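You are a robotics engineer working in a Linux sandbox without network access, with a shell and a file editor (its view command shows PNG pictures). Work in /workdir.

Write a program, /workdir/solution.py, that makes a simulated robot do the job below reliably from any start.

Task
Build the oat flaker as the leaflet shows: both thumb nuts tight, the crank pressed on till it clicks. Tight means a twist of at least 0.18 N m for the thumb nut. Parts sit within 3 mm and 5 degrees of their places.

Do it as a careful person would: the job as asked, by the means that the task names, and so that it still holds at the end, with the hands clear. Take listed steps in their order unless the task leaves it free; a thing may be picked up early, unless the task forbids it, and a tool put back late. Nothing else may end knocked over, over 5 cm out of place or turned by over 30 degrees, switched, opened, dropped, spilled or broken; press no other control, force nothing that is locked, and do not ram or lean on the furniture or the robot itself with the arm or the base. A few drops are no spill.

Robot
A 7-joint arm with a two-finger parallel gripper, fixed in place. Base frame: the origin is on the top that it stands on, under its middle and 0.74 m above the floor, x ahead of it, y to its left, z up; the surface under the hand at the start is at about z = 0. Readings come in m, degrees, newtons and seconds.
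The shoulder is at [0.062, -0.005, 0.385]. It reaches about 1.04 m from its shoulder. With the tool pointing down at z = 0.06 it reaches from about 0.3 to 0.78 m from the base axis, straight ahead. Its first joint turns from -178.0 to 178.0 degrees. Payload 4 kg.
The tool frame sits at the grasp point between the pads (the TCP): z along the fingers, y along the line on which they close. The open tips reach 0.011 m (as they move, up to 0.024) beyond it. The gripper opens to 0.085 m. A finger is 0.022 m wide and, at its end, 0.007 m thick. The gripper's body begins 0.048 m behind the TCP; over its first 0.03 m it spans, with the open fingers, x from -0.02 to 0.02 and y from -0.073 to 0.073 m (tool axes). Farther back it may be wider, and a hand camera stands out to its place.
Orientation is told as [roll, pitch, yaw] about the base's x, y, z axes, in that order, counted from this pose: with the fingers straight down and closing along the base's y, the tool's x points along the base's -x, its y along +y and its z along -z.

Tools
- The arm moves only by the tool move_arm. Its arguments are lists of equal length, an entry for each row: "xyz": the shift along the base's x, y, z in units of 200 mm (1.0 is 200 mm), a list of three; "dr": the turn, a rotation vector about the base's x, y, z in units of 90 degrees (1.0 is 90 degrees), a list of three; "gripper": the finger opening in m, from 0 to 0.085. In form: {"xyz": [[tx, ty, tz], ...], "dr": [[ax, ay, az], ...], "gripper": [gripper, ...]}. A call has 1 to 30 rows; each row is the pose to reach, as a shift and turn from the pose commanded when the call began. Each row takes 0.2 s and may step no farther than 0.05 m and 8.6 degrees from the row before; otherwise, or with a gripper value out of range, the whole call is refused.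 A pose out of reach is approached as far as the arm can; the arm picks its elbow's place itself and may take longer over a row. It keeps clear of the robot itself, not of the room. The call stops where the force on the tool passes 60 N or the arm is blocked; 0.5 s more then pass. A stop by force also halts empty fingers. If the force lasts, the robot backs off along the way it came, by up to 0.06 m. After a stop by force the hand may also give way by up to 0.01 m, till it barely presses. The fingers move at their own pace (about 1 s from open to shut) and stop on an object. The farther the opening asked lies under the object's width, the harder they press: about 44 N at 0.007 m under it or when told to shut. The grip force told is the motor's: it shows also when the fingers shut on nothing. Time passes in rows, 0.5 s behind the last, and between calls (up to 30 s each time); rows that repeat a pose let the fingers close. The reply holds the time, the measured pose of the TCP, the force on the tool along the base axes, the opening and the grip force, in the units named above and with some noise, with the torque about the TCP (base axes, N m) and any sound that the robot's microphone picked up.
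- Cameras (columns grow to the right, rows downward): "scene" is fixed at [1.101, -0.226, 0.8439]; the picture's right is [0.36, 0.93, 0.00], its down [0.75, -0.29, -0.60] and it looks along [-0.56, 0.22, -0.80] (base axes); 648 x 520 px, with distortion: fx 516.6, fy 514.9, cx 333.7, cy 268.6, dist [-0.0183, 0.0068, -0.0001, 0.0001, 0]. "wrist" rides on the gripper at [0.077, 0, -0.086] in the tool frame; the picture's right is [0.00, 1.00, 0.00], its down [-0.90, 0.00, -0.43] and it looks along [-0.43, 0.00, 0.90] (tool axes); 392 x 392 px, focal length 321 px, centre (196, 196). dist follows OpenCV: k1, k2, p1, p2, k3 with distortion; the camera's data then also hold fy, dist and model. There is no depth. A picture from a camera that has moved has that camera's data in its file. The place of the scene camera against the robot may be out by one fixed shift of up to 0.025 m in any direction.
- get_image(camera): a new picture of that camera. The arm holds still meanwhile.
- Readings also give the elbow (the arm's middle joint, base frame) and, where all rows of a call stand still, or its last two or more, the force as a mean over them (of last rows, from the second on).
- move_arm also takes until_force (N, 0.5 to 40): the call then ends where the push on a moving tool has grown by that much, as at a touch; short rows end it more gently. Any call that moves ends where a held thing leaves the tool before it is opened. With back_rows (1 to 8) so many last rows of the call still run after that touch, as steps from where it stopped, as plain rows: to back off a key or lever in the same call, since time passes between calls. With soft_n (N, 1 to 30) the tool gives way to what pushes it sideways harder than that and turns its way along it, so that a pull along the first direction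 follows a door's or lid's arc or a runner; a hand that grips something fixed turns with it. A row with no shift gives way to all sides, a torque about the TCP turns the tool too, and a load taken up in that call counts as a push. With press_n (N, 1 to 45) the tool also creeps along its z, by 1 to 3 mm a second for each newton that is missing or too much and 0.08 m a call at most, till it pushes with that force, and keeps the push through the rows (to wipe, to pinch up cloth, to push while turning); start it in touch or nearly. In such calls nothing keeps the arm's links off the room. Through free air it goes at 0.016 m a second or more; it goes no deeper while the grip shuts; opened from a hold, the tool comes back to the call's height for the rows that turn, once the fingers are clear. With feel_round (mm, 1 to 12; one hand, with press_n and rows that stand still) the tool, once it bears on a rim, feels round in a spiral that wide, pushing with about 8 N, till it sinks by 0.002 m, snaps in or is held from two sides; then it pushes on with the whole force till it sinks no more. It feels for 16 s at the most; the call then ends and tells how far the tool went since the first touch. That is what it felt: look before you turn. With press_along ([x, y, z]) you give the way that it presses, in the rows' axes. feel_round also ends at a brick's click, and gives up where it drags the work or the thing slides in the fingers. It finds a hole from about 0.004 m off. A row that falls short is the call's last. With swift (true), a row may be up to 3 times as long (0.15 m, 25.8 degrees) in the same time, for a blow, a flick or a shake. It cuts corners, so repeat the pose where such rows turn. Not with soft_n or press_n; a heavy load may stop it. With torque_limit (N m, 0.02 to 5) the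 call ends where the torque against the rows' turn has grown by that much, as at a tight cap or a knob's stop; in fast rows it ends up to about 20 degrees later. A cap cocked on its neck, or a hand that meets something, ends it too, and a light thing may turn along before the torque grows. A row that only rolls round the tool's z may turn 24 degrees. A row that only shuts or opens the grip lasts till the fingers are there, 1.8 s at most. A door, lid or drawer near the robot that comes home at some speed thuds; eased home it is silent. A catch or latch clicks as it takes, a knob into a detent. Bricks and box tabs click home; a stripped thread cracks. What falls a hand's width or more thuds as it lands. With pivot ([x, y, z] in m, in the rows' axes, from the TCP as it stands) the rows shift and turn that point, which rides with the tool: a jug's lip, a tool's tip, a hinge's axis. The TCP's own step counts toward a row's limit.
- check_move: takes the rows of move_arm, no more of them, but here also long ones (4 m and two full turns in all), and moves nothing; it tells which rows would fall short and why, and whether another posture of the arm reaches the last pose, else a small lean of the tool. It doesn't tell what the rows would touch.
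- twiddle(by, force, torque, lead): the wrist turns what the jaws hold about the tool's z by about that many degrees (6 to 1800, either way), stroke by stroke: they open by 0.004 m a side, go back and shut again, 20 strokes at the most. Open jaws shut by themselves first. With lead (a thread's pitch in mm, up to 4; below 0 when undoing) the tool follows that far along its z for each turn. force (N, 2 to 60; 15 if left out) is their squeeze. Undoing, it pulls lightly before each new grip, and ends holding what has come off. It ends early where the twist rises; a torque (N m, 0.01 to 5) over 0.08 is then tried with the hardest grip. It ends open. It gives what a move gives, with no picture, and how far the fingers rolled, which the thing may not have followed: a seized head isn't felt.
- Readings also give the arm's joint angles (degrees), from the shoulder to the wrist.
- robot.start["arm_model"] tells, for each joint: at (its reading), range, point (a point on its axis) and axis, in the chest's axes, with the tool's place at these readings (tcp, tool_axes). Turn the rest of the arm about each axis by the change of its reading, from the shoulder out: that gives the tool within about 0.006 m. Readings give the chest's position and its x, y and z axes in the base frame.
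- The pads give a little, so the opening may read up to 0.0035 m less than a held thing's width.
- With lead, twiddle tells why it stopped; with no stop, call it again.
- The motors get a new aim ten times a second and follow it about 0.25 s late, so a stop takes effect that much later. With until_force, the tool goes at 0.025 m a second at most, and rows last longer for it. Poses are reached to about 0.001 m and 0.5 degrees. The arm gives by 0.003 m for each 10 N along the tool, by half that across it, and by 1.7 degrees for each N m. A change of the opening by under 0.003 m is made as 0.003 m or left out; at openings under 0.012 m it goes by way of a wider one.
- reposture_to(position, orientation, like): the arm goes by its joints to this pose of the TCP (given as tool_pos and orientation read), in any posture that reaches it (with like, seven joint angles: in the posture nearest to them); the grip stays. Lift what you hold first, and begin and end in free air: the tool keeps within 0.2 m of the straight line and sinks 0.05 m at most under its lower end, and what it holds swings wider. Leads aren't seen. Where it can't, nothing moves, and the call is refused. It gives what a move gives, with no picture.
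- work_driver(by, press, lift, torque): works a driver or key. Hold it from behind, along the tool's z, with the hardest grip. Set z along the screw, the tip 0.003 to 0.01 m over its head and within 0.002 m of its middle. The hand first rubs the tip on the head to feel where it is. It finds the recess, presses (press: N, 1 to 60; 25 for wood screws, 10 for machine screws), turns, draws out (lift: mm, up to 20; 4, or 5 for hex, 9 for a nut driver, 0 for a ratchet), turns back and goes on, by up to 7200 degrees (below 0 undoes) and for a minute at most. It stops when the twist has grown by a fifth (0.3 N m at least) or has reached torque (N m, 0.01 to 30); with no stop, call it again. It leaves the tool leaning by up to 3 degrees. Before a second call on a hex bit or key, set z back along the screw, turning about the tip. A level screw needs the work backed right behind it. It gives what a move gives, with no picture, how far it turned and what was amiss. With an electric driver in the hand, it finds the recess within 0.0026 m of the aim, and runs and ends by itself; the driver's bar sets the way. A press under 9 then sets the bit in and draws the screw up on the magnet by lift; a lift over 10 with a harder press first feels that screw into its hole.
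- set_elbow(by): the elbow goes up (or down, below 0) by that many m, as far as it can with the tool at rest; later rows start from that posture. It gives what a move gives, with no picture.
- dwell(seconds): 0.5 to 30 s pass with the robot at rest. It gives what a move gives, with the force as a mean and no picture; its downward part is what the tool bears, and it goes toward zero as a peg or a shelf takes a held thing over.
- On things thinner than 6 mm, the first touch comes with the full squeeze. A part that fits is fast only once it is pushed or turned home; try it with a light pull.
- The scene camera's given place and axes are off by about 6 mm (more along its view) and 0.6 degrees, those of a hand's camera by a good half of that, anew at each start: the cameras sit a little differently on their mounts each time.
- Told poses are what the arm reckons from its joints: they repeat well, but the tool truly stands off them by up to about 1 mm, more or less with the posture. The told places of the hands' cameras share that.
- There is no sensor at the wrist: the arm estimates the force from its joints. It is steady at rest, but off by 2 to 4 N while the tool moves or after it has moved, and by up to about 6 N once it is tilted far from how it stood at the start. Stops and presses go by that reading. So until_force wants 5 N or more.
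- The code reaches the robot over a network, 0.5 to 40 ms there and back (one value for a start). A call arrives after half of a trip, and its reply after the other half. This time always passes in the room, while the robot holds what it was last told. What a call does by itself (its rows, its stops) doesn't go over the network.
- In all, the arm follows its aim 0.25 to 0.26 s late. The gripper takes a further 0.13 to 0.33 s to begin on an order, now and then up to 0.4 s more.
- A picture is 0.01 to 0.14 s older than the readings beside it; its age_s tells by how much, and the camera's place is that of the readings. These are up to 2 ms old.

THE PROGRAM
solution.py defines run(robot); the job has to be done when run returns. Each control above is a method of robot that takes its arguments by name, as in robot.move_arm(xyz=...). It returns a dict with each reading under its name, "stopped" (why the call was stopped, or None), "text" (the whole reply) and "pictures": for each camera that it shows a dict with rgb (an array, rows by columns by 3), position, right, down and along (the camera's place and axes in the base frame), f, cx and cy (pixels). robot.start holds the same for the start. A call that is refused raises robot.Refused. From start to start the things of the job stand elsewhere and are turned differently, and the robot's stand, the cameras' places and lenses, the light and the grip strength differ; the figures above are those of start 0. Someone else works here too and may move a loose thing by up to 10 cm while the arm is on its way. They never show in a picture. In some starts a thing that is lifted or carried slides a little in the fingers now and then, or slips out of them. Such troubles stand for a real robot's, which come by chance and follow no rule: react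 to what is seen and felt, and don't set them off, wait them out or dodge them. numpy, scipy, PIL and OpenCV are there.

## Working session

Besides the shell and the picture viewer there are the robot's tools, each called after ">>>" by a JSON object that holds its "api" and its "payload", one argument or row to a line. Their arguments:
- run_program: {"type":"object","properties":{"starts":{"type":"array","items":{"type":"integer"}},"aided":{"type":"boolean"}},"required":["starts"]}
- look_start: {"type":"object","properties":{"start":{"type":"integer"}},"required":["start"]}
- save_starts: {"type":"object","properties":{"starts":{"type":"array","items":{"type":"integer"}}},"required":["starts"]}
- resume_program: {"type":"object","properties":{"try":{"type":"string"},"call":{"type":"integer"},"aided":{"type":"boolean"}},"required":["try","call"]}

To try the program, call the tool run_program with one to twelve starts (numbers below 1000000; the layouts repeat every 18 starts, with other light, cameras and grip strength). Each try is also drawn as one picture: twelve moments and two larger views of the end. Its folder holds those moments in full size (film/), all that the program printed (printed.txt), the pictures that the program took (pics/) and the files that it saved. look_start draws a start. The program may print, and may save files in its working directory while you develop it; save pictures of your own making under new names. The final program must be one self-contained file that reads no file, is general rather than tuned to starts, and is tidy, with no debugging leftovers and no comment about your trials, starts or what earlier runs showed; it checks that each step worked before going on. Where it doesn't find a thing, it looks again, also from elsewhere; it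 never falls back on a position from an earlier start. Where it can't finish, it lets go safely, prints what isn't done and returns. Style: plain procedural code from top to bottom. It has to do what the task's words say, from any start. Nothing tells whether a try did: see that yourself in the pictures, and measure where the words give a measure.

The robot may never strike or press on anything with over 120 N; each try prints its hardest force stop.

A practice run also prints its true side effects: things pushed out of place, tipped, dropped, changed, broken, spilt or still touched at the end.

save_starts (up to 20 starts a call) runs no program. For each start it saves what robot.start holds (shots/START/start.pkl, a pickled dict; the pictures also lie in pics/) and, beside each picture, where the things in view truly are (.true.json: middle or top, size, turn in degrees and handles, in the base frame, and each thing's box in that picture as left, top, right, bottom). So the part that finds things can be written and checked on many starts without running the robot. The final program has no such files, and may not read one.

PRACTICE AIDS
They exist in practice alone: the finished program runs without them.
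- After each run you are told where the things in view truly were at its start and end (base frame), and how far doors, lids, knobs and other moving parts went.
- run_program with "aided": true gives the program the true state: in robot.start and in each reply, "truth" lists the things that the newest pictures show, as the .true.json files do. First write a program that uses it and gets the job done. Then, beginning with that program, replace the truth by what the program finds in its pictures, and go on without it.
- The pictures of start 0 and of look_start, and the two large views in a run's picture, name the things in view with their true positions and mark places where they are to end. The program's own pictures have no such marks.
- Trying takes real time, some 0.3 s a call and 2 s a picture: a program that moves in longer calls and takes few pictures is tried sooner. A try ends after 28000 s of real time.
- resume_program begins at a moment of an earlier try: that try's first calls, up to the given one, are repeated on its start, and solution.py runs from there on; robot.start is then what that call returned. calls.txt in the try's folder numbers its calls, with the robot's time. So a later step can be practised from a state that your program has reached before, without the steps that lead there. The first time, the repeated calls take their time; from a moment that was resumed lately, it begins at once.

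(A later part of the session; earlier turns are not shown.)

```bash
cd /workdir && cat t51.py; cat src/80_watching.py; cat dev_log.py
```

```text
import sys; sys.path.insert(0,'tmp')
import importlib.util,numpy as np
spec=importlib.util.spec_from_file_location('S','solution.py'); S=importlib.util.module_from_spec(spec); spec.loader.exec_module(S)
globals().update({k:v for k,v in vars(S).items() if not k.startswith('__')})
STATE.update(seated={},failed=[]); put('frame','frame',pose())
for n in ORDER[:-1]:
    h=free_homes(KINDS[n])[0]; join(n,h,h)
g=grips_of('crank'); home=free_homes('crank')[0]
for i,G in enumerate(g['G']):
    if abs(G[2,2])>0.05 or G[1,2]>0 or G[2,1]<0: continue
    row=[hand_clearance(home@pose(-2.3*MM*X)@turn(X,a)@G,0.02)/MM for a in (90,75,60,105,120,-90,-75)]
    own=distance(hand_shape(0.023)['whole'],apply(inverse(G),MODELS['crank']['skin'])).min()/MM
    arm=distance(hand_shape(0.034)['whole'],apply(inverse(G),MODELS['crank']['skin'])).min()/MM
    print(i,np.round(1e3*G[:3,3],1),np.round(G[:3,2],2),'cost %.1f'%g['cost'][i],'centre',np.round(1e3*g['centre'][i],1),'own %.1f %.1f'%(own,arm),np.round(row,1))


# ---------------------------------------------------------------- keeping track of things

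SURE = 0.55
SEEMS_NEARER = 1.1 * MM  # by so much a part in the fingers looks nearer to the camera than it is


class Stuck(Exception):
    """The job can't go on."""


def views_round(target, reach, slants, skip=(), earlier=()):
    """Pictures of a target from several sides, after the earlier ones."""
    views = list(earlier)
    for slant in slants:
        view = look(target, reach, slant, views, skip)
        views += [view] if view else []
    return views


def survey(slant, aside=0.03):
    """Pictures all along the board."""
    stops = [(u, aside * (-1) ** k, BOARD_TOP) for k, u in enumerate(np.linspace(-0.42, 0.42, 7))]
    views = []
    for stop in sorted(apply(WORLD["board"]["T"], stops), key=np.linalg.norm):
        view = look(stop, 0.45, slant, views[-1:])
        views += [view] if view else []
    return views


def leaflet_views():
    """Pictures of the leaflet's two ends, from well above it."""
    ends = apply(WORLD["leaflet"]["T"], [(-0.2, 0.03, 0.05), (0.2, 0.03, 0.05)])
    return [view for end in ends for view in views_round(end, 0.45, (20,), ("leaflet",))]


def take_stock():
    """Finds the board, the leaflet and the parts, and how the camera sits."""
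    pictures = STATE["robot"].start["pictures"]
    STATE["told mount"] = STATE["mount"] = inverse(tool()) @ camera_pose(pictures["wrist"])
    put("board", "board", board_in_scene(view_of(pictures["scene"])))
    put("unknown", "unknown", WORLD["board"]["T"])
    put("room", "room", WORLD["board"]["T"])
    move(STATE["parked"])
    views = survey(16)
    del WORLD["unknown"]
    find_board(views)
    put("room", "room", WORLD["board"]["T"])
    find_leaflet(views)
    large = ["frame", "hopper", "bridge", "lid"]
    for name in large:
        find(name, views)
    if "frame" not in WORLD and find("frame", survey(28, 0.08)) < 0.45:
        raise Stuck("the frame was not found")
    close = views_round(middle_of("frame"), 0.24, (10, 45, 45, 45), ("frame",))
    calibrate(views + close, [name for name in ["board"] + large if name in WORLD])
    find_leaflet(views + leaflet_views())
    for name in large:
        find(name, views + close if name == "frame" else views)
    find_missing(views)
    calibrate(views + close, [name for name in ["board", *KINDS] if name in WORLD])
    STATE["frame at start"] = STATE["frame at survey"] = WORLD["frame"]["T"]
    for name, kind in (("bridge", "rest"), ("idle roller", "cradle"), ("drive roller", "cradle")):
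        if name in WORLD:
            along = unit(WORLD[name]["T"][:3, 0] * (1, 1, 0))
            put(f"{name}'s {kind}", kind, pose((*middle_of(name)[:2], BOARD_TOP), np.c_[along, np.cross(Z, along), Z]))


def audit(views):
    """Forgets the loose parts that the views should show but don't."""
    for name in [name for name in KINDS if name in WORLD and name != "frame"]:
        points = apply(WORLD[name]["T"], shape_of(name)["patches"][0])
        showing = [view for view in views
                   if (in_picture(view, pixels(view, points)) & ~covered(view, points, (name,))).mean() > 0.7]
        if showing and colouring(KINDS[name], WORLD[name]["T"], showing, (name,)) < 0.15:
            del WORLD[name]


def inspect(name, anywhere):
    """Finds from close by how a part lies near its noted place; gives how well it was seen.

    It takes more pictures for as long as there is doubt."""
    kind, views = KINDS[name], []
    for slants in ((20, 40), (55, 30), (45, 60)):
        centre = middle_of(name)
        views = views_round(centre, 0.15 + 1.1 * shape_of(name)["radius"], slants, (name,), views)
        found = recognise(name, centre, views, anywhere=anywhere)
        for place in likely_places(name, views, 2) if found["quality"] < 0.7 else ():
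            found = max(found, recognise(name, place, views), key=lambda result: result["score"])
        if found["quality"] < 0.42:
            break
        T, margin = which_way_round(name, found["T"], views) if kind in ("nut", "bearing", "scoop") else (found["T"], 1)
        put(name, kind, T)
        if np.linalg.norm(middle_of(name) - centre) > 0.01:
            views = []
        elif margin > (0.25 if kind == "nut" else 0.12) and found["quality"] > SURE:
            break
    return found["quality"]


def locate(name):
    """Makes sure from close by where a part lies, and searches for it if it isn't where it was."""
    last = STATE["lost"].pop(name, None)
    for attempt in range(7):
        if name in WORLD:
            last = middle_of(name)
            raised = apply(WORLD[name]["T"], shape_of(name)["corners"])[:, 2].min() > BOARD_TOP + 11 * MM
            if inspect(name, raised or attempt > 2) > SURE - 0.02 * attempt:
                return True
            del WORLD[name]
        if attempt == 0 and last is not None:
            views = views_round(last * (1, 1, 0), 0.38, (15, 30, 30))
        elif attempt % 3 == 1 and name != "frame":
            views = views_round(middle_of("frame"), 0.28, (15, 45, 45, 45), ("frame",))
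        else:
            views = survey(12 + 4 * attempt, 0.1 * (-1) ** attempt)
        audit(views)
        find_missing(views, name)
    return False


def spin_lock(kind, T):
    """The weight that keeps a round part from turning about its axis in a fit."""
    turns = (0.1, 1e3, 1e3) if "roller" in kind else (1e3, 1e3, 0.1 if kind in ROUND else 1e3)
    return trust(turns, 1e3, T[:3, :3])


def see_grip(view):
    """Measures how the held part sits between the fingers; gives how well it was seen.

    One picture tells little of depth, so the part keeps its depth in the fingers unless it has clearly slid."""
    held, axes = STATE["held"], view["tool"][:3, :3]
    shape, pads = MODELS[held["kind"]], pose(held["centre"])

    def shown(T):
        return outline(shape, T, view, (id(shape),))[1].sum()

    def fitted(slip, turns, depth):
        guess = view["tool"] @ slip @ held["grip"]
        lever = apply(view["tool"], held["centre"]) - guess[:3, 3]
        prior = trust(turns, (3, 0.3, depth), axes, lever) + spin_lock(held["kind"], guess)
        T, quality = fit(held["kind"], guess, [view], (id(shape),), prior, (4, 3, 2, 2, 1.5, 1.5, 1, 1))
        return T, quality * min(1, 1.1 * np.sqrt(shown(T) / expected))

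    expected = shown(view["tool"] @ held["grip"])
    if expected < 25:
        return 0.5
    (T, quality), free = fitted(pose(), 0.15, 0.03), fitted(pose(), (0.15, 6, 0.15), 3)
    for x, z, pitch in ((0, 0, 0), (0, 0, 9), (0, 0, -9), (0, 5, 0), (5, 0, 0), (-5, 0, 0), (0, -4, 0), (0, 9, 0),
                        (0, 0, 20), (0, 0, -20), (0, 0, 35), (0, 0, -35)):
        if max(quality, free[1]) > 0.72:
            break
        other = fitted(pose(np.array((x, 0, z)) * MM) @ pads @ turn(Y, pitch) @ inverse(pads), (2, 6, 1), 3)
        if other[1] > max(quality, free[1], 0.55) + 0.08:
            free = other
    slid = shifted(free[0], axes @ unit((held["centre"] - STATE["mount"][:3, 3]) * (1, 0, 1)) * SEEMS_NEARER)
    off, turned = gap(slid @ inverse(held["grip"]) @ pads, T @ inverse(held["grip"]) @ pads)
    if max(off, np.radians(turned) * shape["radius"]) > 2.5 * MM and free[1] > max(quality + 0.04, SURE):
        T = slid
    quality = max(quality, free[1])
    if quality > 0.4:
        held["grip"] = inverse(view["tool"]) @ T
        view["holding"] = ((shape, T),)
    return quality


def see_frame(views):
    """Measures the frame's pose anew; False if it isn't near where it was.

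    It keeps its height and tilt unless it has rocked."""
    before = WORLD["frame"]["T"]
    T, quality = fit("frame", before, views, ("frame",), trust(1, 3))
    for far, count in ((0.006, 6), (0.012, 12), (0.018, 16)):
        for a in np.arange(count) * 360 / count if quality < 0.7 else ():
            other = fit("frame", shifted(before, far * heading(a)), views, ("frame",), trust((1, 1, 2), 3))
            if other[1] > quality + 0.06:
                T, quality = other
    if angle(T[:3, 2], before[:3, 2]) < {1: 1.5, 2: 0.9}.get(len(views), 0):
        steady = nudged(before, difference(T, before) * (0, 0, 1, 1, 1, 0))
        T, quality = fit("frame", steady, views, ("frame",), trust((0.005, 0.005, 2), (3, 3, 0.01)), (3, 2, 1.5, 1, 1))
    if quality > 0.5:
        put("frame", "frame", T)
    return quality > 0.5


def locate_frame():
    if not see_frame(views_round(middle_of("frame"), 0.26, (25, 45), ("frame",))):
        if not locate("frame"):
            raise Stuck("the frame is lost")
        measure_frame()


def measure_frame():
    return see_frame(views_round(middle_of("frame"), 0.24, (10, 45, 45, 45), ("frame",)))


def follow_board():
    """Where the frame has moved, the board may have slid along, with all that lies on it.

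    After the arm has met something, board and leaflet are looked for anew as well."""
    if gap(WORLD["frame"]["T"], STATE["frame at survey"])[0] < 0.01 and STATE["stops"] == STATE["stops at survey"]:
        return
    before, STATE["frame at survey"] = WORLD["board"]["T"], WORLD["frame"]["T"]
    riding = [name for name in WORLD if name not in (*FLOOR, "frame", "room") and off_board(middle_of(name)) < 0]
    views = survey(16)
    STATE["stops at survey"] = STATE["stops"]
    if len(views) > 4:
        find_board(views)
        find_leaflet(views + leaflet_views())
    for name in riding:
        WORLD[name]["T"] = WORLD["board"]["T"] @ inverse(before) @ WORLD[name]["T"]


import pickle, time, base64, zlib
_LOG = open('log.txt', 'w', buffering=1); _N = [0]; _D = [0]
STOP_AFTER = None
RESUME = None
def log(*a): print(f"{STATE.get('reply', {}).get('time_s', 0):.0f}s #{_N[0]}", *a, file=_LOG)
def f1(v): return '[' + ' '.join(f'{x:.1f}' for x in np.ravel(v)) + ']'
def d6(A, B, axes=np.eye(3)):
    d = difference(A, B); return f"turn{f1(np.degrees(d[:3] @ axes))} shift{f1(1e3 * d[3:] @ axes)}"
_USUAL = ('text', 'time_s', 'tool_pos', 'orientation', 'contact_force', 'mean force', 'wrist_torque', 'width', 'gripper_force', 'joint angles', 'elbow', 'chest position', 'chest axes', 'pictures', 'truth', 'taken')
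class Spy:
    def __init__(s, r): s.r = r; s.start = r.start; s.Refused = r.Refused
    def __getattr__(s, n):
        def call(**k):
            _N[0] += 1; before = tool() if 'reply' in STATE else None
            try: out = getattr(s.r, n)(**k)
            except s.r.Refused as e: _N[0] -= 1; log('REFUSED', n, str(e)[:40], f1(np.degrees(joints())), f1(k.get('like', [])), f1(1e3 * tool()[:3, 3]), f1(1e3 * np.array(k.get('position', [])))); raise
            other = {a: b for a, b in out.items() if not a.startswith(('stopped', 'joints allow')) and a not in _USUAL}
            if n not in ('move_arm', 'get_image', 'reposture_to'): log('  ', n, k, str(out.get('stopped'))[:70], other, 'w', out.get('width'), 'tq', out.get('wrist_torque'))
            elif out.get('stopped') or other or 'short' in out['text'] or 'press_n' in k:
                log('  ', n, 'stopped:', str(out.get('stopped'))[:62], 'F', out.get('contact_force'), 'w', out.get('width'), other)
            if 'press_n' in k or n == 'twiddle': log('     moved (tool axes)', d6(pose(out['tool_pos'], Rotation.from_euler('xyz', out['orientation'], degrees=True).as_matrix() @ TOOL_DOWN), before, before[:3, :3]))
            if n == 'get_image': STATE['last picture'] = out['pictures'][k['camera']]
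            if 'truth' in out: STATE['truth'] = out['truth']
            return out
        return call
def _save(view, tag, extra=()):
    K = 2
    im = cv2.resize(np.clip(view['rgb'], 0, 255).astype(np.uint8), None, fx=K, fy=K, interpolation=cv2.INTER_CUBIC)
    items = [(n, MODELS[t['kind']], t['T'], (255, 0, 255)) for n, t in WORLD.items() if n in KINDS] + [('h', s, T, (0, 255, 0)) for s, T in view['holding']]
    for name, sh, T, col in items:
        idx, c = outline(sh, T, view, (name, id(sh)) if name == 'h' else (name,))
        for u in (pixels(view, apply(T, sh['point'][idx])) + 0.5) * K - 0.5: cv2.circle(im, tuple(int(round(x)) for x in u), 1, col, -1)
    _D[0] += 1; cv2.imwrite(f'd{_N[0]:04d}_{_D[0] % 10}_{tag}.jpg', im[:, :, ::-1], [1, 85])
def _wrap(name, after):
    inner = globals()[name]
    def outer(*a, **k):
        ctx = {'grip': STATE.get('held') and STATE['held']['grip'], 'frame': WORLD.get('frame', {}).get('T'), 't': time.process_time(), 'W': {n: t['T'] for n, t in WORLD.items()}}
        out = inner(*a, **k); after(out, ctx, *a, **k); return out
    globals()[name] = outer
_TRUE = {'frame': 'flaker frame', 'scoop': 'flake scoop', 'bearing': 'bearing bar', 'keeper': 'keeper bar', 'bridge': 'bridge plate', 'lid': 'hopper lid', 'nut': 'thumb nut', 'crank': 'crank handle'}
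def _err(kind, T, axes=np.eye(3)):
    ts = [np.array(t['centre']) for t in STATE.get('truth', ()) if t['name'] == _TRUE.get(kind, kind)]
    m = apply(T, (BARE_FRAME if kind == 'frame' else MODELS[kind])['middle'])
    if not ts: return ''
    t = min((t for t in STATE['truth'] if t['name'] == _TRUE.get(kind, kind)), key=lambda t: np.linalg.norm(t['centre'] - m))
    return 'ERR' + f1(1e3 * (m - t['centre']) @ axes) + f" tilt {angle(T[:3, 0 if kind == 'crank' or 'roller' in kind else 2], Z):.0f}/{t['tilt']}" 
_wrap('see_grip', lambda q, c, v: (log(f"   grip q={q:.2f}", d6(STATE['held']['grip'], c['grip']), _err(STATE['held']['kind'], v['tool'] @ STATE['held']['grip'], v['tool'][:3, :3])), _save(v, 'grip')))
_wrap('see_frame', lambda ok, c, vs: (log('   frame', ok, d6(WORLD['frame']['T'], c['frame'], c['frame'][:3, :3]), _err('frame', WORLD['frame']['T'], vs[-1]['tool'][:3, :3])), len(vs) > 1 or _save(vs[-1], 'frame')))
_wrap('views_round', lambda vs, c, *a, **k: STATE.update({'last views': vs}))
_wrap('recognise', lambda r, c, n, *a, **k: STATE.get('stocked') and log(f"   recognise {n} q={r['quality']:.2f}", (f1(1e3 * apply(r['T'], MODELS[KINDS[n]]['middle'])), f"up {f1(r['T'][2, :3] * 10)}") if r['T'] is not None else ''))
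_wrap('which_way_round', lambda r, c, n, T, vs: log(f"   way round margin {r[1]:.2f} views {len(vs)} turned {gap(r[0], T)[1]:.0f} up {f1(r[0][2, :3] * 10)}"))
_wrap('locate', lambda ok, c, n: log('  locate', n, ok, d6(WORLD[n]['T'], c['W'][n]) if n in WORLD and n in c['W'] else '', _err(KINDS[n], WORLD[n]['T']) if n in WORLD else ''))
_wrap('plan_for', lambda p, c, n: log('  plan', n, p and f"cost {p['cost']:.1f} x{p['transfers']} w{p['hold']['width'] * 1e3:.0f} G{f1(1e3 * inverse(p['hold']['grip'])[:3, 3])} dir{f1(10 * p['hold']['grip'][2, :3])} tilts {angle(p['take']['tool'][:3, 2], -Z):.0f},{angle(p['leave']['tool'][:3, 2], -Z):.0f} open {p['take']['opening'] * 1e3:.0f}", f"{time.process_time() - c['t']:.0f}s"))
_wrap('take', lambda ok, c, n, p: log('  take', n, ok, 'w', width(), 'F', STATE['reply']['gripper_force']))
_wrap('travel', lambda ok, c, *a, **k: ok or log('   travel failed'))
_wrap('feel', lambda left, c, *a, **k: log(f"   feel left {left * 1e3:.1f} F", f1(force())))
for _n in ('set_down', 'put_aside', 'bring_to_seat', 'let_go'): _wrap(_n, lambda ok, c, *a, _n=_n, **k: log('  ' + _n, ok))
def _seat(ok, c, n, home):
    T = STATE['seated'][n]['T'] if ok else inverse(WORLD['frame']['T']) @ WORLD[n]['T'] if n in WORLD and 'frame' in WORLD else home
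    log('  check_seat', n, ok, d6(T, home), STATE.pop('seat fit', ''), _err(KINDS[n], WORLD['frame']['T'] @ T) if 'frame' in WORLD else '')
    for v in STATE['last views']: _save(v, 'seat')
_wrap('check_seat', _seat)
_wrap('join', lambda r, c, n, home, T: n in c['W'] and STATE.update({'seat fit': 'seen ' + d6(inverse(WORLD['frame']['T']) @ c['W'][n], home)}))
def _stock(ok, c):
    STATE['stocked'] = True
    log('stock', ok, 'mount', d6(STATE['mount'], STATE['told mount']), 'missing', [n for n in KINDS if n not in WORLD])
_wrap('take_stock', _stock)
_snap = snap
def snap():
    v = _snap()
    with open('snaps.pkl', 'ab') as f:
        pickle.dump({'n': _N[0], 'pic': STATE['last picture'], 'tool': v['tool'], 'opening': v['opening'], 'held': STATE['held'] and dict(STATE['held']), 'mount': STATE['mount'],
                     'told mount': STATE['told mount'], 'world': {n: dict(t) for n, t in WORLD.items()}, 'seated': dict(STATE['seated'])}, f)
    return v
class TooMany(Exception): pass
_TRIES = [0]; MAX_TRIES = 30
_locate = locate
def locate(name):
    _TRIES[0] += name != 'frame'
    if _TRIES[0] > MAX_TRIES: raise TooMany
    return _locate(name)
_install, _run, _take_stock, _connect = install, run, take_stock, connect
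def _checkpoint(tag):
    keep = {k: v for k, v in STATE.items() if k not in ('robot', 'reply', 'truth', 'last picture', 'last views')}
    pickle.dump((keep, dict(WORLD), {k: v for k, v in STATE['reply'].items() if k != 'pictures'}), open(f"ck_{_N[0]:04d}_{tag.replace(' ', '')}.pkl", 'wb'))
def install(name):
    if name in STATE['seated']: return True
    _checkpoint(name); log('INSTALL', name)
    _TRIES[0] = 0
    try: _install(name)
    except (TooMany, Stuck) as e: log('FAILED', name, repr(e)); raise Stuck('dev: ' + repr(e))
    log('INSTALLED', name)
    if name == STOP_AFTER or name == 'crank': _checkpoint('end')
    if name == STOP_AFTER: raise Stuck('dev stop')
def _restore(robot):
    n, (keep, world, reply) = pickle.loads(zlib.decompress(base64.b64decode(RESUME)))
    _N[0] = n; STATE.clear(); STATE.update(keep, robot=robot, reply=reply); WORLD.clear(); WORLD.update(world)
    STATE.setdefault('failed', []); STATE.setdefault('clicked', False); STATE.setdefault('frame lifts', 0); STATE.setdefault('stops', 0); STATE.setdefault('frame at start', WORLD['frame']['T']); STATE.setdefault('frame at survey', WORLD['frame']['T'])
    for name, part in list(STATE['seated'].items()): join(name, part['home'], part['T'] if abs(part['T'][2, 3] - part['home'][2, 3]) < 1e-6 else part['home'])
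def run(robot):
    global take_stock, connect
    if RESUME: connect, take_stock = _restore, lambda: True
    _run(Spy(robot))
for _n in ('screw_down', 'screw_again', 'press_on', 'push_home', 'drag', 'measure_frame', 'locate_frame'): _wrap(_n, lambda ok, c, *a, _n=_n, **k: log('  ' + _n, ok))
_wrap('find_board', lambda r, c, vs: STATE.get('stocked') and log('  board', d6(WORLD['board']['T'], c['W']['board'])))
```

```bash
cd /workdir && cat src/86_nudging.py; ls runs | tail -40
```

```text
# ---------------------------------------------------------------- moving things into a better place

def tips_at(point, R):
    """The tool pose at which the lowest side of the shut finger tips is at a point."""
    corners = np.array([(x, y, tip_reach(0)) for x in (-0.011, 0.011) for y in (-0.0075, 0.0075)]) @ R.T
    return pose(point - corners[corners[:, 2] < corners[:, 2].min() + MM].mean(0), R)


def can_follow(tools, opening, skip):
    """Whether the hand can go through the tool poses without touching anything but what is skipped."""
    path = np.concatenate([line(a, b, 0.01) for a, b in zip(tools, tools[1:])])
    q, ok = postures(path[0])
    return ok[0] and line_reachable(path, q[0]) and hand_clearance(path, opening, skip) > 1.5 * MM


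def steady_frame():
    """Lifts the bare frame a little further onto the board if it overhangs so far that a push would tip it."""
    frame, board = WORLD["frame"]["T"], WORLD["board"]["T"]
    across = apply(inverse(board), frame[:3, 3])[1]
    if abs(across) < 0.084 or STATE["seated"] or STATE["frame lifts"] > 1:
        return
    inward = -np.sign(across) * board[:3, 1]
    level = pose((*frame[:2, 3], BOARD_TOP), aligning(frame[:3, 2], Z) @ frame[:3, :3])
    skin = apply(level, BARE_FRAME["skin"])
    far = min(abs(across) - 0.05, 0.039 - gap(frame, STATE["frame at start"])[0])
    shares = np.linspace(0.3, 1, 4)[:, None, None]
    while far > 0 and clearance(skin + shares * far * inward, FLOOR + ("frame",)) < 4 * MM:
        far -= 2 * MM
    walls = sorted([(0.042 * X, 55 * MM, 0.0216), (-0.042 * X, 55 * MM, 0.0216), (0.044 * Y, 32 * MM, 0.0118)],
                   key=lambda wall: frame[:3, :3] @ wall[0] @ inward)
    for (wall, low, thick), lean, facing in itertools.product(walls, (0, 15, -15), (1, -1)) if far > 0.012 else ():
        closing, opening = facing * unit(wall), thick + 0.014
        R = spin(closing, lean) @ np.c_[np.cross(Z, closing), closing, -Z]
        G = pose(wall + low * Z, R) @ pose(-tip_reach(thick) * Z)
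        grip, end = frame @ G, shifted(level, far * inward) @ G
        raised, over = shifted(level, 7 * MM * Z) @ G, shifted(end, 7 * MM * Z)
        if (can_follow([shifted(grip, 0.085 * Z), grip], opening, ())
                and can_follow([grip, raised, over, end, shifted(end, 0.085 * Z)], opening, ("frame",))
                and travel(shifted(grip, 0.085 * Z), opening)):
            STATE["frame lifts"] += 1
            if feel(grip, 4 * MM, 8) < 3 * MM:
                fingers(0)
                if abs(width() - thick) < 4 * MM and move(raised, step=2 * MM):
                    feel(over, 3 * MM, 10)
                    level[:2, 3] = (tool() @ inverse(G))[:2, 3]
                    put("frame", "frame", level)
                    feel(shifted(level, -MM * Z) @ G, 1.5 * MM, 12)
                fingers(opening)
            move(shifted(tool(), 0.085 * Z), step=0.012)
            if not measure_frame():
                locate_frame()
            return


def drags(name):
    """The shifts that would bring a part into more room or nearer without running it into anything, the best first.

    They keep away from the ends of the table and from its edge opposite the leaflet."""
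    skin = apply(WORLD[name]["T"], shape_of(name)["skin"])
    skip = (name, "table") + ("board",) * bool(skin[:, 2].min() > BOARD_TOP - 3 * MM)
    least = min(clearance(skin, skip), 2 * MM) - MM
    back = inverse(WORLD["board"]["T"])
    leaflet_side = np.sign(apply(back, middle_of("leaflet"))[1])
    options = []
    for a, far in itertools.product(range(0, 360, 15), (0.02, 0.04, 0.08, 0.12)):
        shift = far * heading(a)
        middle = middle_of(name) + shift
        if clearance(skin + np.arange(0.005, far + MM, 0.005)[:, None, None] * heading(a), skip) > least:
            u, v, _ = apply(back, middle)
            reach = np.linalg.norm((middle - STATE["arm"]["point"][1])[:2])
            merit = clearance(skin + shift, skip) - 0.03 * far - max(0, reach - 0.68, 0.3 - reach)
            merit -= 3 * max(0, abs(u) - 0.47, -leaflet_side * v - 0.16, leaflet_side * v - 0.24)
            options.append((merit + RANDOM.uniform(0, 3 * MM), shift))
    return [shift for _, shift in sorted(options, key=lambda option: -option[0])]


def drag(name):
    """Draws a part that no grip reaches into more room, under the shut finger tips; False if it can't be reached.

    They press with their flat end or with a level edge, and beside the part's holes, in which a corner could stick."""
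    T, skin = WORLD[name]["T"], apply(WORLD[name]["T"], shape_of(name)["skin"])
    aside = T[:3, :3] @ {"keeper": 0.018 * Y, "bearing": 0.026 * Y, "bridge": 0.027 * X}.get(KINDS[name], ORIGIN)
    aim = middle_of(name) + aside * np.copysign(abs(T[2, 2]) > 0.7, aside[2])
    top = skin[np.argmax(skin[:, 2] - 0.6 * np.linalg.norm((skin - aim)[:, :2], axis=1))]
    top = skin[(np.abs(skin[:, 2] - top[2]) < 2 * MM) & (np.linalg.norm(skin - top, axis=1) < 0.01)].mean(0)
    touches = np.array([tips_at(top, spin(heading(a), tilt) @ spin(Z, a + yaw) @ TOOL_DOWN)
                        for tilt in (0, 15, 25, 35, 45, 55) for a in range(0, 360, 15)
                        for yaw in ((0, 90, 180, 270) if tilt else (0,))])
    touches = [touch for touch in touches[postures(touches)[1]]
               if hand_clearance(shifted(touch, 4 * MM * Z), 0) > 1.5 * MM]
    for shift, touch in itertools.product(drags(name)[:10], touches[::1 + len(touches) // 100]):
        touch = shifted(touch, 2.5 * MM * unit(shift))
        above = shifted(touch, 0.04 * Z)
        if (can_follow([above, touch, shifted(touch, shift), shifted(above, shift)], 0, (name,))
                and can_follow([above, shifted(touch, 4 * MM * Z)], 0, ()) and travel(above, 0)):
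            feel(shifted(touch, -3 * MM * Z), 3 * MM, 5)
            move(STATE["aim"], rest=3, press_n=8, press_along=(-Z).tolist())
            move(shifted(STATE["aim"], shift), step=3 * MM, press_n=8, press_along=(-Z).tolist())
            move(shifted(tool(), 0.04 * Z), step=0.012)
            put(name, KINDS[name], shifted(T, 0.9 * shift))
            return True
    return False
027_start56
027_start57
027_start58
027_start59
027_start60
027_start63
027_start65
027_start66
027_start67
027_start68
027_start70
028_start66
029_start72
029_start73
029_start75
029_start77
029_start79
029_start80
029_start82
029_start84
029_start85
029_start87
029_start88
029_start89
030_start108
030_start110
030_start111
030_start112
030_start113
030_start114
030_start117
030_start118
030_start119
030_start121
030_start122
030_start124
031_start118
031_start121
032_start118
033_start118
```

```bash
cd /workdir && python t51.py; grep -h "plan crank" runs/02[579]_*/log.txt runs/031_*/log.txt | cut -d' ' -f3- | cut -c1-130 | head -80
```

```text
474 [-5.3 16.1 -0. ] [ 0.5  -0.87  0.  ] cost 1.7 centre [ 2.2 -0.  19.8] own 1.0 1.0 [-11.7 -11.7 -11.7 -10.8 -10.5 -17.2 -17.7]
475 [-7.  15.1 -0. ] [ 0.5  -0.87  0.  ] cost 1.8 centre [ 4.2 -0.  19.8] own 1.4 3.0 [-11.6 -11.5 -11.7 -11.7 -10.9 -17.8 -17.6]
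476 [-6.5 18.3 -0. ] [ 0.5  -0.87  0.  ] cost 2.3 centre [ 0.   0.  21.1] own 1.3 2.2 [-11.3 -11.4 -11.4 -11.1 -11.5 -17.9 -17.7]
477 [-4.8 19.3 -0. ] [ 0.5  -0.87  0.  ] cost 2.3 centre [-2.   0.  21.1] own 0.9 0.9 [-11.5 -11.7 -11.5 -11.5 -11.6 -16.4 -16.6]
478 [-8.3 17.3 -0. ] [ 0.5  -0.87  0.  ] cost 2.3 centre [ 2.   0.  21.1] own 1.4 3.0 [-11.6 -11.4 -11.6 -11.6 -11.4 -17.5 -18. ]
479 [-0.8 17.9 -0. ] [ 0.26 -0.97  0.  ] cost 1.6 centre [ 3.4  0.  19.5] own 1.4 1.8 [ -4.6  -5.2  -5.1  -4.6  -4.7 -10.7 -10.3]
480 [-2.7 17.4 -0. ] [ 0.26 -0.97  0.  ] cost 1.8 centre [ 4.4  0.  19.2] own 1.4 3.8 [ -6.5  -7.2  -5.4  -5.5  -4.6 -10.8 -10.8]
481 [-1.5 20.4 -0. ] [ 0.26 -0.97  0.  ] cost 1.9 centre [ 1.4  0.  21.5] own 1.4 1.8 [ -5.2  -5.8  -5.8  -4.8  -3.6 -10.7 -10.7]
482 [-3.4 19.8 -0. ] [ 0.26 -0.97  0.  ] cost 1.9 centre [ 3.4  0.  21.5] own 1.4 3.8 [ -7.1  -6.8  -5.7  -5.5  -4.9 -10.2 -10.6]
483 [ 1.7 18.4 -0. ] [ 0.12 -0.99  0.  ] cost 1.6 centre [ 3.5  0.  19. ] own 1.4 1.8 [ -4.6  -4.   -5.9  -4.4  -3.9 -10.5 -10.6]
484 [-0.2 18.2 -0. ] [ 0.12 -0.99  0.  ] cost 1.8 centre [ 4.5  0.  18.9] own 1.4 2.9 [ -4.9  -4.   -5.5  -4.2  -3.9 -10.8 -10.6]
485 [ 1.4 20.9 -0. ] [ 0.12 -0.99  0.  ] cost 1.6 centre [ 3.5 -0.  21.5] own 1.4 1.8 [ -3.9  -4.7  -5.9  -4.1  -3.8 -10.2 -10.3]
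486 [-0.6 20.7 -0. ] [ 0.12 -0.99  0.  ] cost 1.8 centre [ 4.5  0.  21.4] own 1.4 3.8 [ -3.9  -4.9  -5.5  -4.3  -3.8 -10.7 -10.7]
487 [ 4.  18.6 -0. ] [ 0. -1.  0.] cost 1.6 centre [ 3.5  0.  18.6] own 1.4 1.7 [-3.1 -2.9 -4.8 -4.  -2.3 -7.6 -7.6]
488 [ 2.  18.6 -0. ] [ 0. -1.  0.] cost 1.8 centre [ 4.5  0.  18.6] own 1.4 3.7 [-4.7 -4.5 -5.8 -4.  -3.9 -9.6 -9.6]
489 [ 4.  21.1 -0. ] [ 0. -1.  0.] cost 1.6 centre [ 3.5  0.  21.1] own 1.4 1.7 [-4.3 -4.  -4.6 -2.3 -2.3 -7.6 -7.6]
490 [ 2.  21.1 -0. ] [ 0. -1.  0.] cost 1.8 centre [ 4.5  0.  21.1] own 1.4 3.7 [-4.3 -4.5 -4.6 -3.4 -3.8 -9.6 -9.6]
491 [ 4.3 18.7 -0. ] [-0.12 -0.99  0.  ] cost 1.8 centre [ 4.5  0.  18.3] own 1.4 2.9 [-4.3 -2.7 -3.3 -2.1 -2.8 -7.2 -7.5]
492 [ 4.6 21.2 -0. ] [-0.12 -0.99  0.  ] cost 1.8 centre [ 4.5 -0.  20.8] own 1.4 2.9 [-3.2 -3.9 -4.  -2.4 -2.6 -7.6 -7.6]
493 [ 6.9 18.5 -0. ] [-0.26 -0.97  0.  ] cost 1.8 centre [ 4.4  0.  17.9] own 1.4 1.7 [-2.  -1.5 -3.7 -0.9 -1.7 -6.4 -7.5]
494 [ 7.5 20.9 -0. ] [-0.26 -0.97  0.  ] cost 1.8 centre [ 4.4  0.  20.4] own 1.4 1.7 [-1.1 -0.7 -2.2 -1.  -1.5 -6.2 -7.2]
495 [-8.3 16.1 -0. ] [ 0.5  -0.87  0.  ] cost 2.0 centre [ 3.5 -0.  20.6] own 1.4 3.6 [-11.7 -11.7 -11.7 -10.8 -10.9 -17.2 -17.7]
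496 [-6.6 17.1 -0. ] [ 0.5  -0.87  0.  ] cost 2.0 centre [ 1.5 -0.  20.6] own 1.4 1.6 [-11.5 -11.4 -11.7 -11.7 -11.3 -17.3 -18. ]
497 [-10.   15.1  -0. ] [ 0.5  -0.87  0.  ] cost 2.1 centre [ 5.5 -0.  20.6] own 1.4 5.6 [-11.6 -11.5 -11.7 -11.7 -10.9 -17.8 -17.6]
498 [-3.8 17.9 -0. ] [ 0.26 -0.97  0.  ] cost 1.9 centre [ 4.8  0.  19.9] own 1.4 4.7 [ -7.6  -8.2  -6.4  -6.5  -5.4 -10.4 -10.8]
499 [-1.9 18.5 -0. ] [ 0.26 -0.97  0.  ] cost 1.7 centre [ 3.8  0.  20.1] own 1.4 2.7 [ -5.6  -6.3  -5.5  -4.9  -4.3 -10.8 -10.8]
500 [-5.7 17.4 -0. ] [ 0.26 -0.97  0.  ] cost 2.1 centre [ 5.9  0.  19.6] own 1.4 4.8 [ -9.5  -9.2  -8.3  -7.9  -5.8 -10.8 -10.8]
501 [-4.5 20.4 -0. ] [ 0.26 -0.97  0.  ] cost 2.4 centre [ 2.9  0.  21.9] own 1.4 4.7 [ -7.2  -7.4  -6.5  -6.   -5.5 -10.6 -10.6]
502 [-2.5 20.9 -0. ] [ 0.26 -0.97  0.  ] cost 2.3 centre [ 0.9  0.  21.9] own 1.4 2.7 [ -6.1  -6.   -5.6  -4.7  -4.1 -10.6 -10.6]
503 [-6.4 19.8 -0. ] [ 0.26 -0.97  0.  ] cost 2.4 centre [ 4.9  0.  21.9] own 1.4 6.7 [ -9.1  -8.3  -8.5  -8.   -6.  -10.7 -10.6]
504 [-1.3 18.4 -0. ] [ 0.12 -0.99  0.  ] cost 1.9 centre [ 5.   0.  19.2] own 1.4 3.9 [ -4.6  -4.   -5.5  -4.7  -3.9 -10.7 -10.7]
505 [ 0.7 18.7 -0. ] [ 0.12 -0.99  0.  ] cost 1.7 centre [ 4.   0.  19.3] own 1.4 2.8 [ -4.8  -3.9  -5.9  -4.7  -3.7 -10.4 -10.6]
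506 [-3.2 18.2 -0. ] [ 0.12 -0.99  0.  ] cost 2.1 centre [ 6.   0.  19.1] own 1.4 5.9 [ -4.9  -4.   -5.8  -4.9  -4.3 -10.8 -10.8]
507 [-1.6 20.9 -0. ] [ 0.12 -0.99  0.  ] cost 1.9 centre [ 5.  -0.  21.7] own 1.4 4.8 [ -4.2  -4.7  -5.7  -4.2  -3.9 -10.5 -10.5]
508 [ 0.4 21.2 -0. ] [ 0.12 -0.99  0.  ] cost 1.7 centre [ 4.  -0.  21.8] own 1.4 2.8 [ -3.9  -4.4  -5.7  -4.   -4.  -10.6 -10.6]
509 [-3.6 20.7 -0. ] [ 0.12 -0.99  0.  ] cost 2.1 centre [ 6.   0.  21.6] own 1.4 5.9 [ -4.1  -4.9  -5.5  -4.7  -4.3 -10.7 -10.7]
510 [ 1.  18.6 -0. ] [ 0. -1.  0.] cost 1.9 centre [ 5.   0.  18.6] own 1.4 4.7 [ -4.7  -4.8  -5.8  -4.   -3.9 -10.6 -10.6]
511 [ 3.  18.6 -0. ] [ 0. -1.  0.] cost 1.7 centre [ 4.   0.  18.6] own 1.4 2.7 [-4.1 -3.7 -5.8 -4.  -3.3 -8.6 -8.6]
512 [-1.  18.6 -0. ] [ 0. -1.  0.] cost 2.1 centre [ 6.   0.  18.6] own 1.4 6.7 [-4.7 -5.1 -5.8 -4.  -3.9 -9.  -9. ]
513 [ 1.  21.1 -0. ] [ 0. -1.  0.] cost 1.9 centre [ 5.   0.  21.1] own 1.4 4.7 [ -4.3  -4.5  -4.6  -3.4  -3.8 -10.6 -10.6]
514 [ 3.  21.1 -0. ] [ 0. -1.  0.] cost 1.7 centre [ 4.   0.  21.1] own 1.4 2.7 [-4.3 -4.3 -4.6 -3.3 -3.3 -8.6 -8.6]
515 [-1.  21.1 -0. ] [ 0. -1.  0.] cost 2.1 centre [ 6.   0.  21.1] own 1.4 6.7 [-4.7 -4.4 -4.6 -3.4 -3.8 -9.  -9. ]
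516 [ 3.3 18.4 -0. ] [-0.12 -0.99  0.  ] cost 1.9 centre [ 5.  0. 18.] own 1.4 3.9 [-4.6 -3.3 -3.6 -3.1 -3.1 -6.9 -7.6]
517 [ 5.2 18.2 -0. ] [-0.12 -0.99  0.  ] cost 1.7 centre [ 4.   0.  17.8] own 1.4 1.9 [-4.8 -2.2 -2.5 -2.1 -1.9 -6.9 -7.5]
518 [ 1.3 18.7 -0. ] [-0.12 -0.99  0.  ] cost 2.1 centre [ 6.   0.  18.1] own 1.4 5.9 [-4.3 -4.1 -4.7 -3.8 -3.8 -8.8 -8.8]
519 [ 3.6 20.9 -0. ] [-0.12 -0.99  0.  ] cost 1.9 centre [ 5.  -0.  20.5] own 1.4 3.9 [-3.4 -3.6 -3.8 -2.2 -3.5 -7.6 -7.6]
520 [ 5.6 20.7 -0. ] [-0.12 -0.99  0.  ] cost 1.7 centre [ 4.   0.  20.3] own 1.4 1.9 [-3.6 -3.4 -3.6 -1.6 -1.9 -7.4 -7.5]
521 [ 1.6 21.2 -0. ] [-0.12 -0.99  0.  ] cost 2.1 centre [ 6.  -0.  20.6] own 1.4 5.9 [-3.9 -3.9 -4.  -2.5 -3.8 -8.5 -8.5]
522 [ 5.8 17.9 -0. ] [-0.26 -0.97  0.  ] cost 1.9 centre [ 4.8  0.  17.3] own 1.4 2.6 [-3.  -2.6 -3.3 -0.9 -2.  -7.2 -7.3]
523 [ 3.9 18.5 -0. ] [-0.26 -0.97  0.  ] cost 2.1 centre [ 5.9  0.  17.5] own 1.4 4.6 [-3.5 -3.5 -3.7 -2.4 -3.8 -7.3 -7.5]
524 [ 6.5 20.4 -0. ] [-0.26 -0.97  0.  ] cost 1.9 centre [ 4.8  0.  19.8] own 1.4 2.6 [-1.6 -1.7 -2.6 -1.4 -2.1 -7.2 -7.6]
525 [ 4.5 20.9 -0. ] [-0.26 -0.97  0.  ] cost 2.1 centre [ 5.9  0.  20. ] own 1.4 4.6 [-1.8 -3.3 -3.3 -3.3 -3.9 -7.5 -7.3]
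526 [ 8.6 17.1 -0. ] [-0.5  -0.87  0.  ] cost 2.1 centre [ 5.5 -0.  16.6] own 1.4 1.6 [-2.6 -2.3 -2.6 -2.3 -2.6 -2.3 -2.6]
527 [ 9.8 19.3 -0. ] [-0.5  -0.87  0.  ] cost 2.1 centre [ 5.5  0.  19.1] own 1.4 1.6 [-1.3 -1.3 -1.5 -1.3 -1.5 -0.1 -1.3]
  plan crank cost 11.5 x1 w20 G[7.5 20.9 -0.0] dir[-2.6 -9.7 0.0] tilts 15,21 open 34 12s
  plan crank cost 14.8 x2 w20 G[1.7 18.4 -0.0] dir[1.2 -9.9 0.0] tilts 7,7 open 34 17s
  plan crank cost 10.6 x1 w20 G[7.5 20.9 -0.0] dir[-2.6 -9.7 0.0] tilts 15,21 open 34 8s
  plan crank cost 11.0 x1 w20 G[7.5 20.9 -0.0] dir[-2.6 -9.7 0.0] tilts 15,21 open 34 8s
  plan crank cost 11.8 x1 w20 G[7.5 20.9 -0.0] dir[-2.6 -9.7 0.0] tilts 15,21 open 34 11s
  plan crank cost 11.3 x1 w20 G[7.5 20.9 -0.0] dir[-2.6 -9.7 0.0] tilts 15,21 open 34 14s
  plan crank cost 13.0 x1 w20 G[7.5 20.9 -0.0] dir[-2.6 -9.7 0.0] tilts 15,15 open 34 21s
  plan crank cost 16.0 x2 w20 G[4.0 20.4 5.5] dir[0.0 -9.7 -2.6] tilts 15,15 open 34 10s
  plan crank cost 16.1 x2 w20 G[4.0 20.4 5.5] dir[0.0 -9.7 -2.6] tilts 15,15 open 34 10s
  plan crank cost 11.1 x1 w20 G[7.5 20.9 -0.0] dir[-2.6 -9.7 0.0] tilts 15,20 open 34 7s
  plan crank cost 11.9 x1 w20 G[7.5 20.9 -0.0] dir[-2.6 -9.7 0.0] tilts 15,20 open 34 6s
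  plan crank cost 12.4 x1 w20 G[7.5 20.9 -0.0] dir[-2.6 -9.7 0.0] tilts 15,12 open 34 8s
  plan crank cost 15.6 x2 w20 G[-0.8 17.9 -0.0] dir[2.6 -9.7 0.0] tilts 15,15 open 34 16s
  plan crank cost 11.1 x1 w20 G[7.5 20.9 -0.0] dir[-2.6 -9.7 0.0] tilts 15,21 open 34 10s
  plan crank cost 16.8 x2 w20 G[-0.8 17.9 -0.0] dir[2.6 -9.7 0.0] tilts 15,15 open 34 10s
  plan crank cost 12.3 x1 w20 G[7.5 20.9 -0.0] dir[-2.6 -9.7 0.0] tilts 15,16 open 34 10s
  plan crank cost 15.1 x2 w20 G[-0.8 17.9 -0.0] dir[2.6 -9.7 0.0] tilts 15,15 open 34 12s
  plan crank cost 11.2 x1 w20 G[7.5 -20.9 0.0] dir[-2.6 9.7 0.0] tilts 4,21 open 34 8s
  plan crank cost 18.4 x2 w20 G[1.4 20.9 -0.0] dir[1.2 -9.9 0.0] tilts 7,7 open 34 20s
  plan crank cost 14.2 x1 w20 G[7.5 20.9 -0.0] dir[-2.6 -9.7 0.0] tilts 15,47 open 34 15s
  plan crank cost 11.5 x1 w20 G[7.5 20.9 -0.0] dir[-2.6 -9.7 0.0] tilts 15,21 open 34 10s
  plan crank cost 16.1 x2 w20 G[4.0 20.4 5.5] dir[0.0 -9.7 -2.6] tilts 15,15 open 34 13s
  plan crank cost 11.1 x1 w20 G[7.5 20.9 -0.0] dir[-2.6 -9.7 0.0] tilts 15,21 open 34 8s
  plan crank cost 15.5 x2 w20 G[-1.9 18.5 -0.0] dir[2.6 -9.7 0.0] tilts 15,15 open 34 16s
  plan crank cost 11.0 x1 w20 G[7.5 20.9 -0.0] dir[-2.6 -9.7 0.0] tilts 15,21 open 34 9s
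  plan crank cost 16.1 x2 w20 G[-0.8 17.9 -0.0] dir[2.6 -9.7 0.0] tilts 15,15 open 34 19s
  plan crank cost 11.6 x1 w20 G[7.5 20.9 -0.0] dir[-2.6 -9.7 0.0] tilts 15,21 open 34 11s
  plan crank cost 14.1 x1 w20 G[7.5 20.9 -0.0] dir[-2.6 -9.7 0.0] tilts 15,21 open 34 16s
  plan crank cost 15.6 x2 w20 G[4.0 18.6 -0.0] dir[0.0 -10.0 0.0] tilts 0,0 open 34 20s
  plan crank cost 11.2 x1 w20 G[7.5 20.9 -0.0] dir[-2.6 -9.7 0.0] tilts 15,21 open 34 16s
  plan crank cost 14.8 x2 w20 G[1.7 18.4 -0.0] dir[1.2 -9.9 0.0] tilts 7,7 open 34 13s
  plan crank cost 10.6 x1 w20 G[7.5 20.9 -0.0] dir[-2.6 -9.7 0.0] tilts 15,21 open 34 6s
  plan crank cost 16.8 x2 w20 G[-0.8 17.9 -0.0] dir[2.6 -9.7 0.0] tilts 15,15 open 34 11s
  plan crank cost 12.3 x1 w20 G[7.5 20.9 -0.0] dir[-2.6 -9.7 0.0] tilts 15,15 open 34 8s
  plan crank cost 14.9 x2 w20 G[1.4 20.9 -0.0] dir[1.2 -9.9 0.0] tilts 7,7 open 34 16s
  plan crank cost 10.7 x1 w20 G[7.5 20.9 -0.0] dir[-2.6 -9.7 0.0] tilts 15,21 open 34 8s
  plan crank cost 11.3 x1 w20 G[7.5 20.9 -0.0] dir[-2.6 -9.7 0.0] tilts 15,21 open 34 8s
  plan crank cost 11.8 x1 w20 G[7.5 20.9 -0.0] dir[-2.6 -9.7 0.0] tilts 15,21 open 34 11s
  plan crank cost 13.4 x1 w20 G[9.8 19.3 -0.0] dir[-5.0 -8.7 0.0] tilts 30,30 open 34 14s
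  plan crank cost 15.3 x2 w20 G[-0.8 17.9 -0.0] dir[2.6 -9.7 0.0] tilts 15,15 open 34 13s
  plan crank cost 10.6 x1 w20 G[7.5 20.9 -0.0] dir[-2.6 -9.7 0.0] tilts 15,21 open 34 8s
  plan crank cost 15.6 x2 w20 G[4.0 20.4 5.5] dir[0.0 -9.7 -2.6] tilts 15,15 open 34 16s
  plan crank cost 10.8 x1 w20 G[7.5 20.9 -0.0] dir[-2.6 -9.7 0.0] tilts 15,21 open 34 11s
  plan crank cost 12.9 x1 w20 G[9.8 19.3 -0.0] dir[-5.0 -8.7 0.0] tilts 30,33 open 34 15s
  plan crank cost 13.3 x1 w20 G[7.5 20.9 -0.0] dir[-2.6 -9.7 0.0] tilts 15,21 open 34 16s
  plan crank cost 14.9 x2 w20 G[4.0 18.6 -0.0] dir[0.0 -10.0 0.0] tilts 0,0 open 34 20s
  plan crank cost 10.8 x1 w20 G[7.5 20.9 -0.0] dir[-2.6 -9.7 0.0] tilts 15,21 open 34 8s
  plan crank cost 12.8 x1 w20 G[9.8 19.3 -0.0] dir[-5.0 -8.7 0.0] tilts 30,33 open 34 13s
  plan crank cost 12.0 x1 w20 G[7.5 20.9 -0.0] dir[-2.6 -9.7 0.0] tilts 15,21 open 34 12s
  plan crank cost 14.8 x2 w20 G[1.7 18.4 -0.0] dir[1.2 -9.9 0.0] tilts 7,7 open 34 18s
  plan crank cost 10.7 x1 w20 G[7.5 20.9 -0.0] dir[-2.6 -9.7 0.0] tilts 15,21 open 34 7s
  plan crank cost 11.0 x1 w20 G[8.4 -19.2 5.1] dir[-2.6 9.3 -2.5] tilts 26,21 open 34 16s
  plan crank cost 15.8 x2 w20 G[-0.8 17.9 -0.0] dir[2.6 -9.7 0.0] tilts 15,15 open 34 17s
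  plan crank cost 11.3 x1 w20 G[7.5 20.9 -0.0] dir[-2.6 -9.7 0.0] tilts 15,21 open 34 9s
  plan crank cost 13.0 x1 w20 G[5.2 -17.6 -4.7] dir[-1.2 9.6 2.6] tilts 7,31 open 34 11s
  plan crank cost 12.3 x1 w20 G[7.5 20.9 -0.0] dir[-2.6 -9.7 0.0] tilts 15,21 open 34 4s
  plan crank cost 14.8 x2 w20 G[1.7 18.4 -0.0] dir[1.2 -9.9 0.0] tilts 7,7 open 34 14s
  plan crank cost 15.7 x2 w20 G[4.0 20.4 -5.5] dir[0.0 -9.7 2.6] tilts 15,15 open 34 10s
  plan crank cost 10.6 x1 w20 G[7.5 20.9 -0.0] dir[-2.6 -9.7 0.0] tilts 15,21 open 34 5s
  plan crank cost 12.6 x1 w20 G[5.6 -20.7 0.0] dir[-1.2 9.9 0.0] tilts 7,31 open 34 18s
  plan crank cost 15.4 x2 w20 G[-0.8 17.9 -0.0] dir[2.6 -9.7 0.0] tilts 15,15 open 34 12s
  plan crank cost 11.0 x1 w20 G[7.5 20.9 -0.0] dir[-2.6 -9.7 0.0] tilts 15,21 open 34 7s
  plan crank cost 18.1 x2 w20 G[1.4 20.9 -0.0] dir[1.2 -9.9 0.0] tilts 7,7 open 34 21s
  plan crank cost 13.9 x1 w20 G[7.5 20.9 -0.0] dir[-2.6 -9.7 0.0] tilts 15,47 open 34 14s
  plan crank cost 14.8 x1 w20 G[7.5 20.9 -0.0] dir[-2.6 -9.7 0.0] tilts 15,47 open 34 17s
  plan crank cost 14.7 x1 w20 G[7.5 20.9 -0.0] dir[-2.6 -9.7 0.0] tilts 15,47 open 34 20s
  plan crank cost 13.6 x1 w20 G[9.8 19.3 -0.0] dir[-5.0 -8.7 0.0] tilts 30,30 open 34 12s
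  plan crank cost 11.2 x1 w20 G[7.5 -20.9 0.0] dir[-2.6 9.7 0.0] tilts 15,21 open 34 8s
  plan crank cost 16.0 x2 w20 G[4.0 20.4 5.5] dir[0.0 -9.7 -2.6] tilts 15,15 open 34 17s
  plan crank cost 11.1 x1 w20 G[7.5 20.9 -0.0] dir[-2.6 -9.7 0.0] tilts 15,21 open 34 9s
  plan crank cost 12.0 x1 w20 G[7.5 20.9 -0.0] dir[-2.6 -9.7 0.0] tilts 15,21 open 34 11s
  plan crank None 7s
  plan crank None 2s
  plan crank None 3s
  plan crank cost 10.9 x1 w20 G[7.5 20.9 -0.0] dir[-2.6 -9.7 0.0] tilts 15,21 open 34 12s
  plan crank cost 12.9 x1 w20 G[7.5 -20.9 0.0] dir[-2.6 9.7 0.0] tilts 21,21 open 34 22s
  plan crank cost 14.7 x2 w20 G[1.4 20.9 -0.0] dir[1.2 -9.9 0.0] tilts 7,7 open 34 14s
  plan crank cost 10.5 x1 w20 G[7.5 20.9 -0.0] dir[-2.6 -9.7 0.0] tilts 15,21 open 34 6s
  plan crank cost 15.6 x2 w20 G[4.0 20.4 5.5] dir[0.0 -9.7 -2.6] tilts 15,15 open 34 17s
  plan crank cost 10.8 x1 w20 G[7.5 20.9 -0.0] dir[-2.6 -9.7 0.0] tilts 15,21 open 34 12s
```

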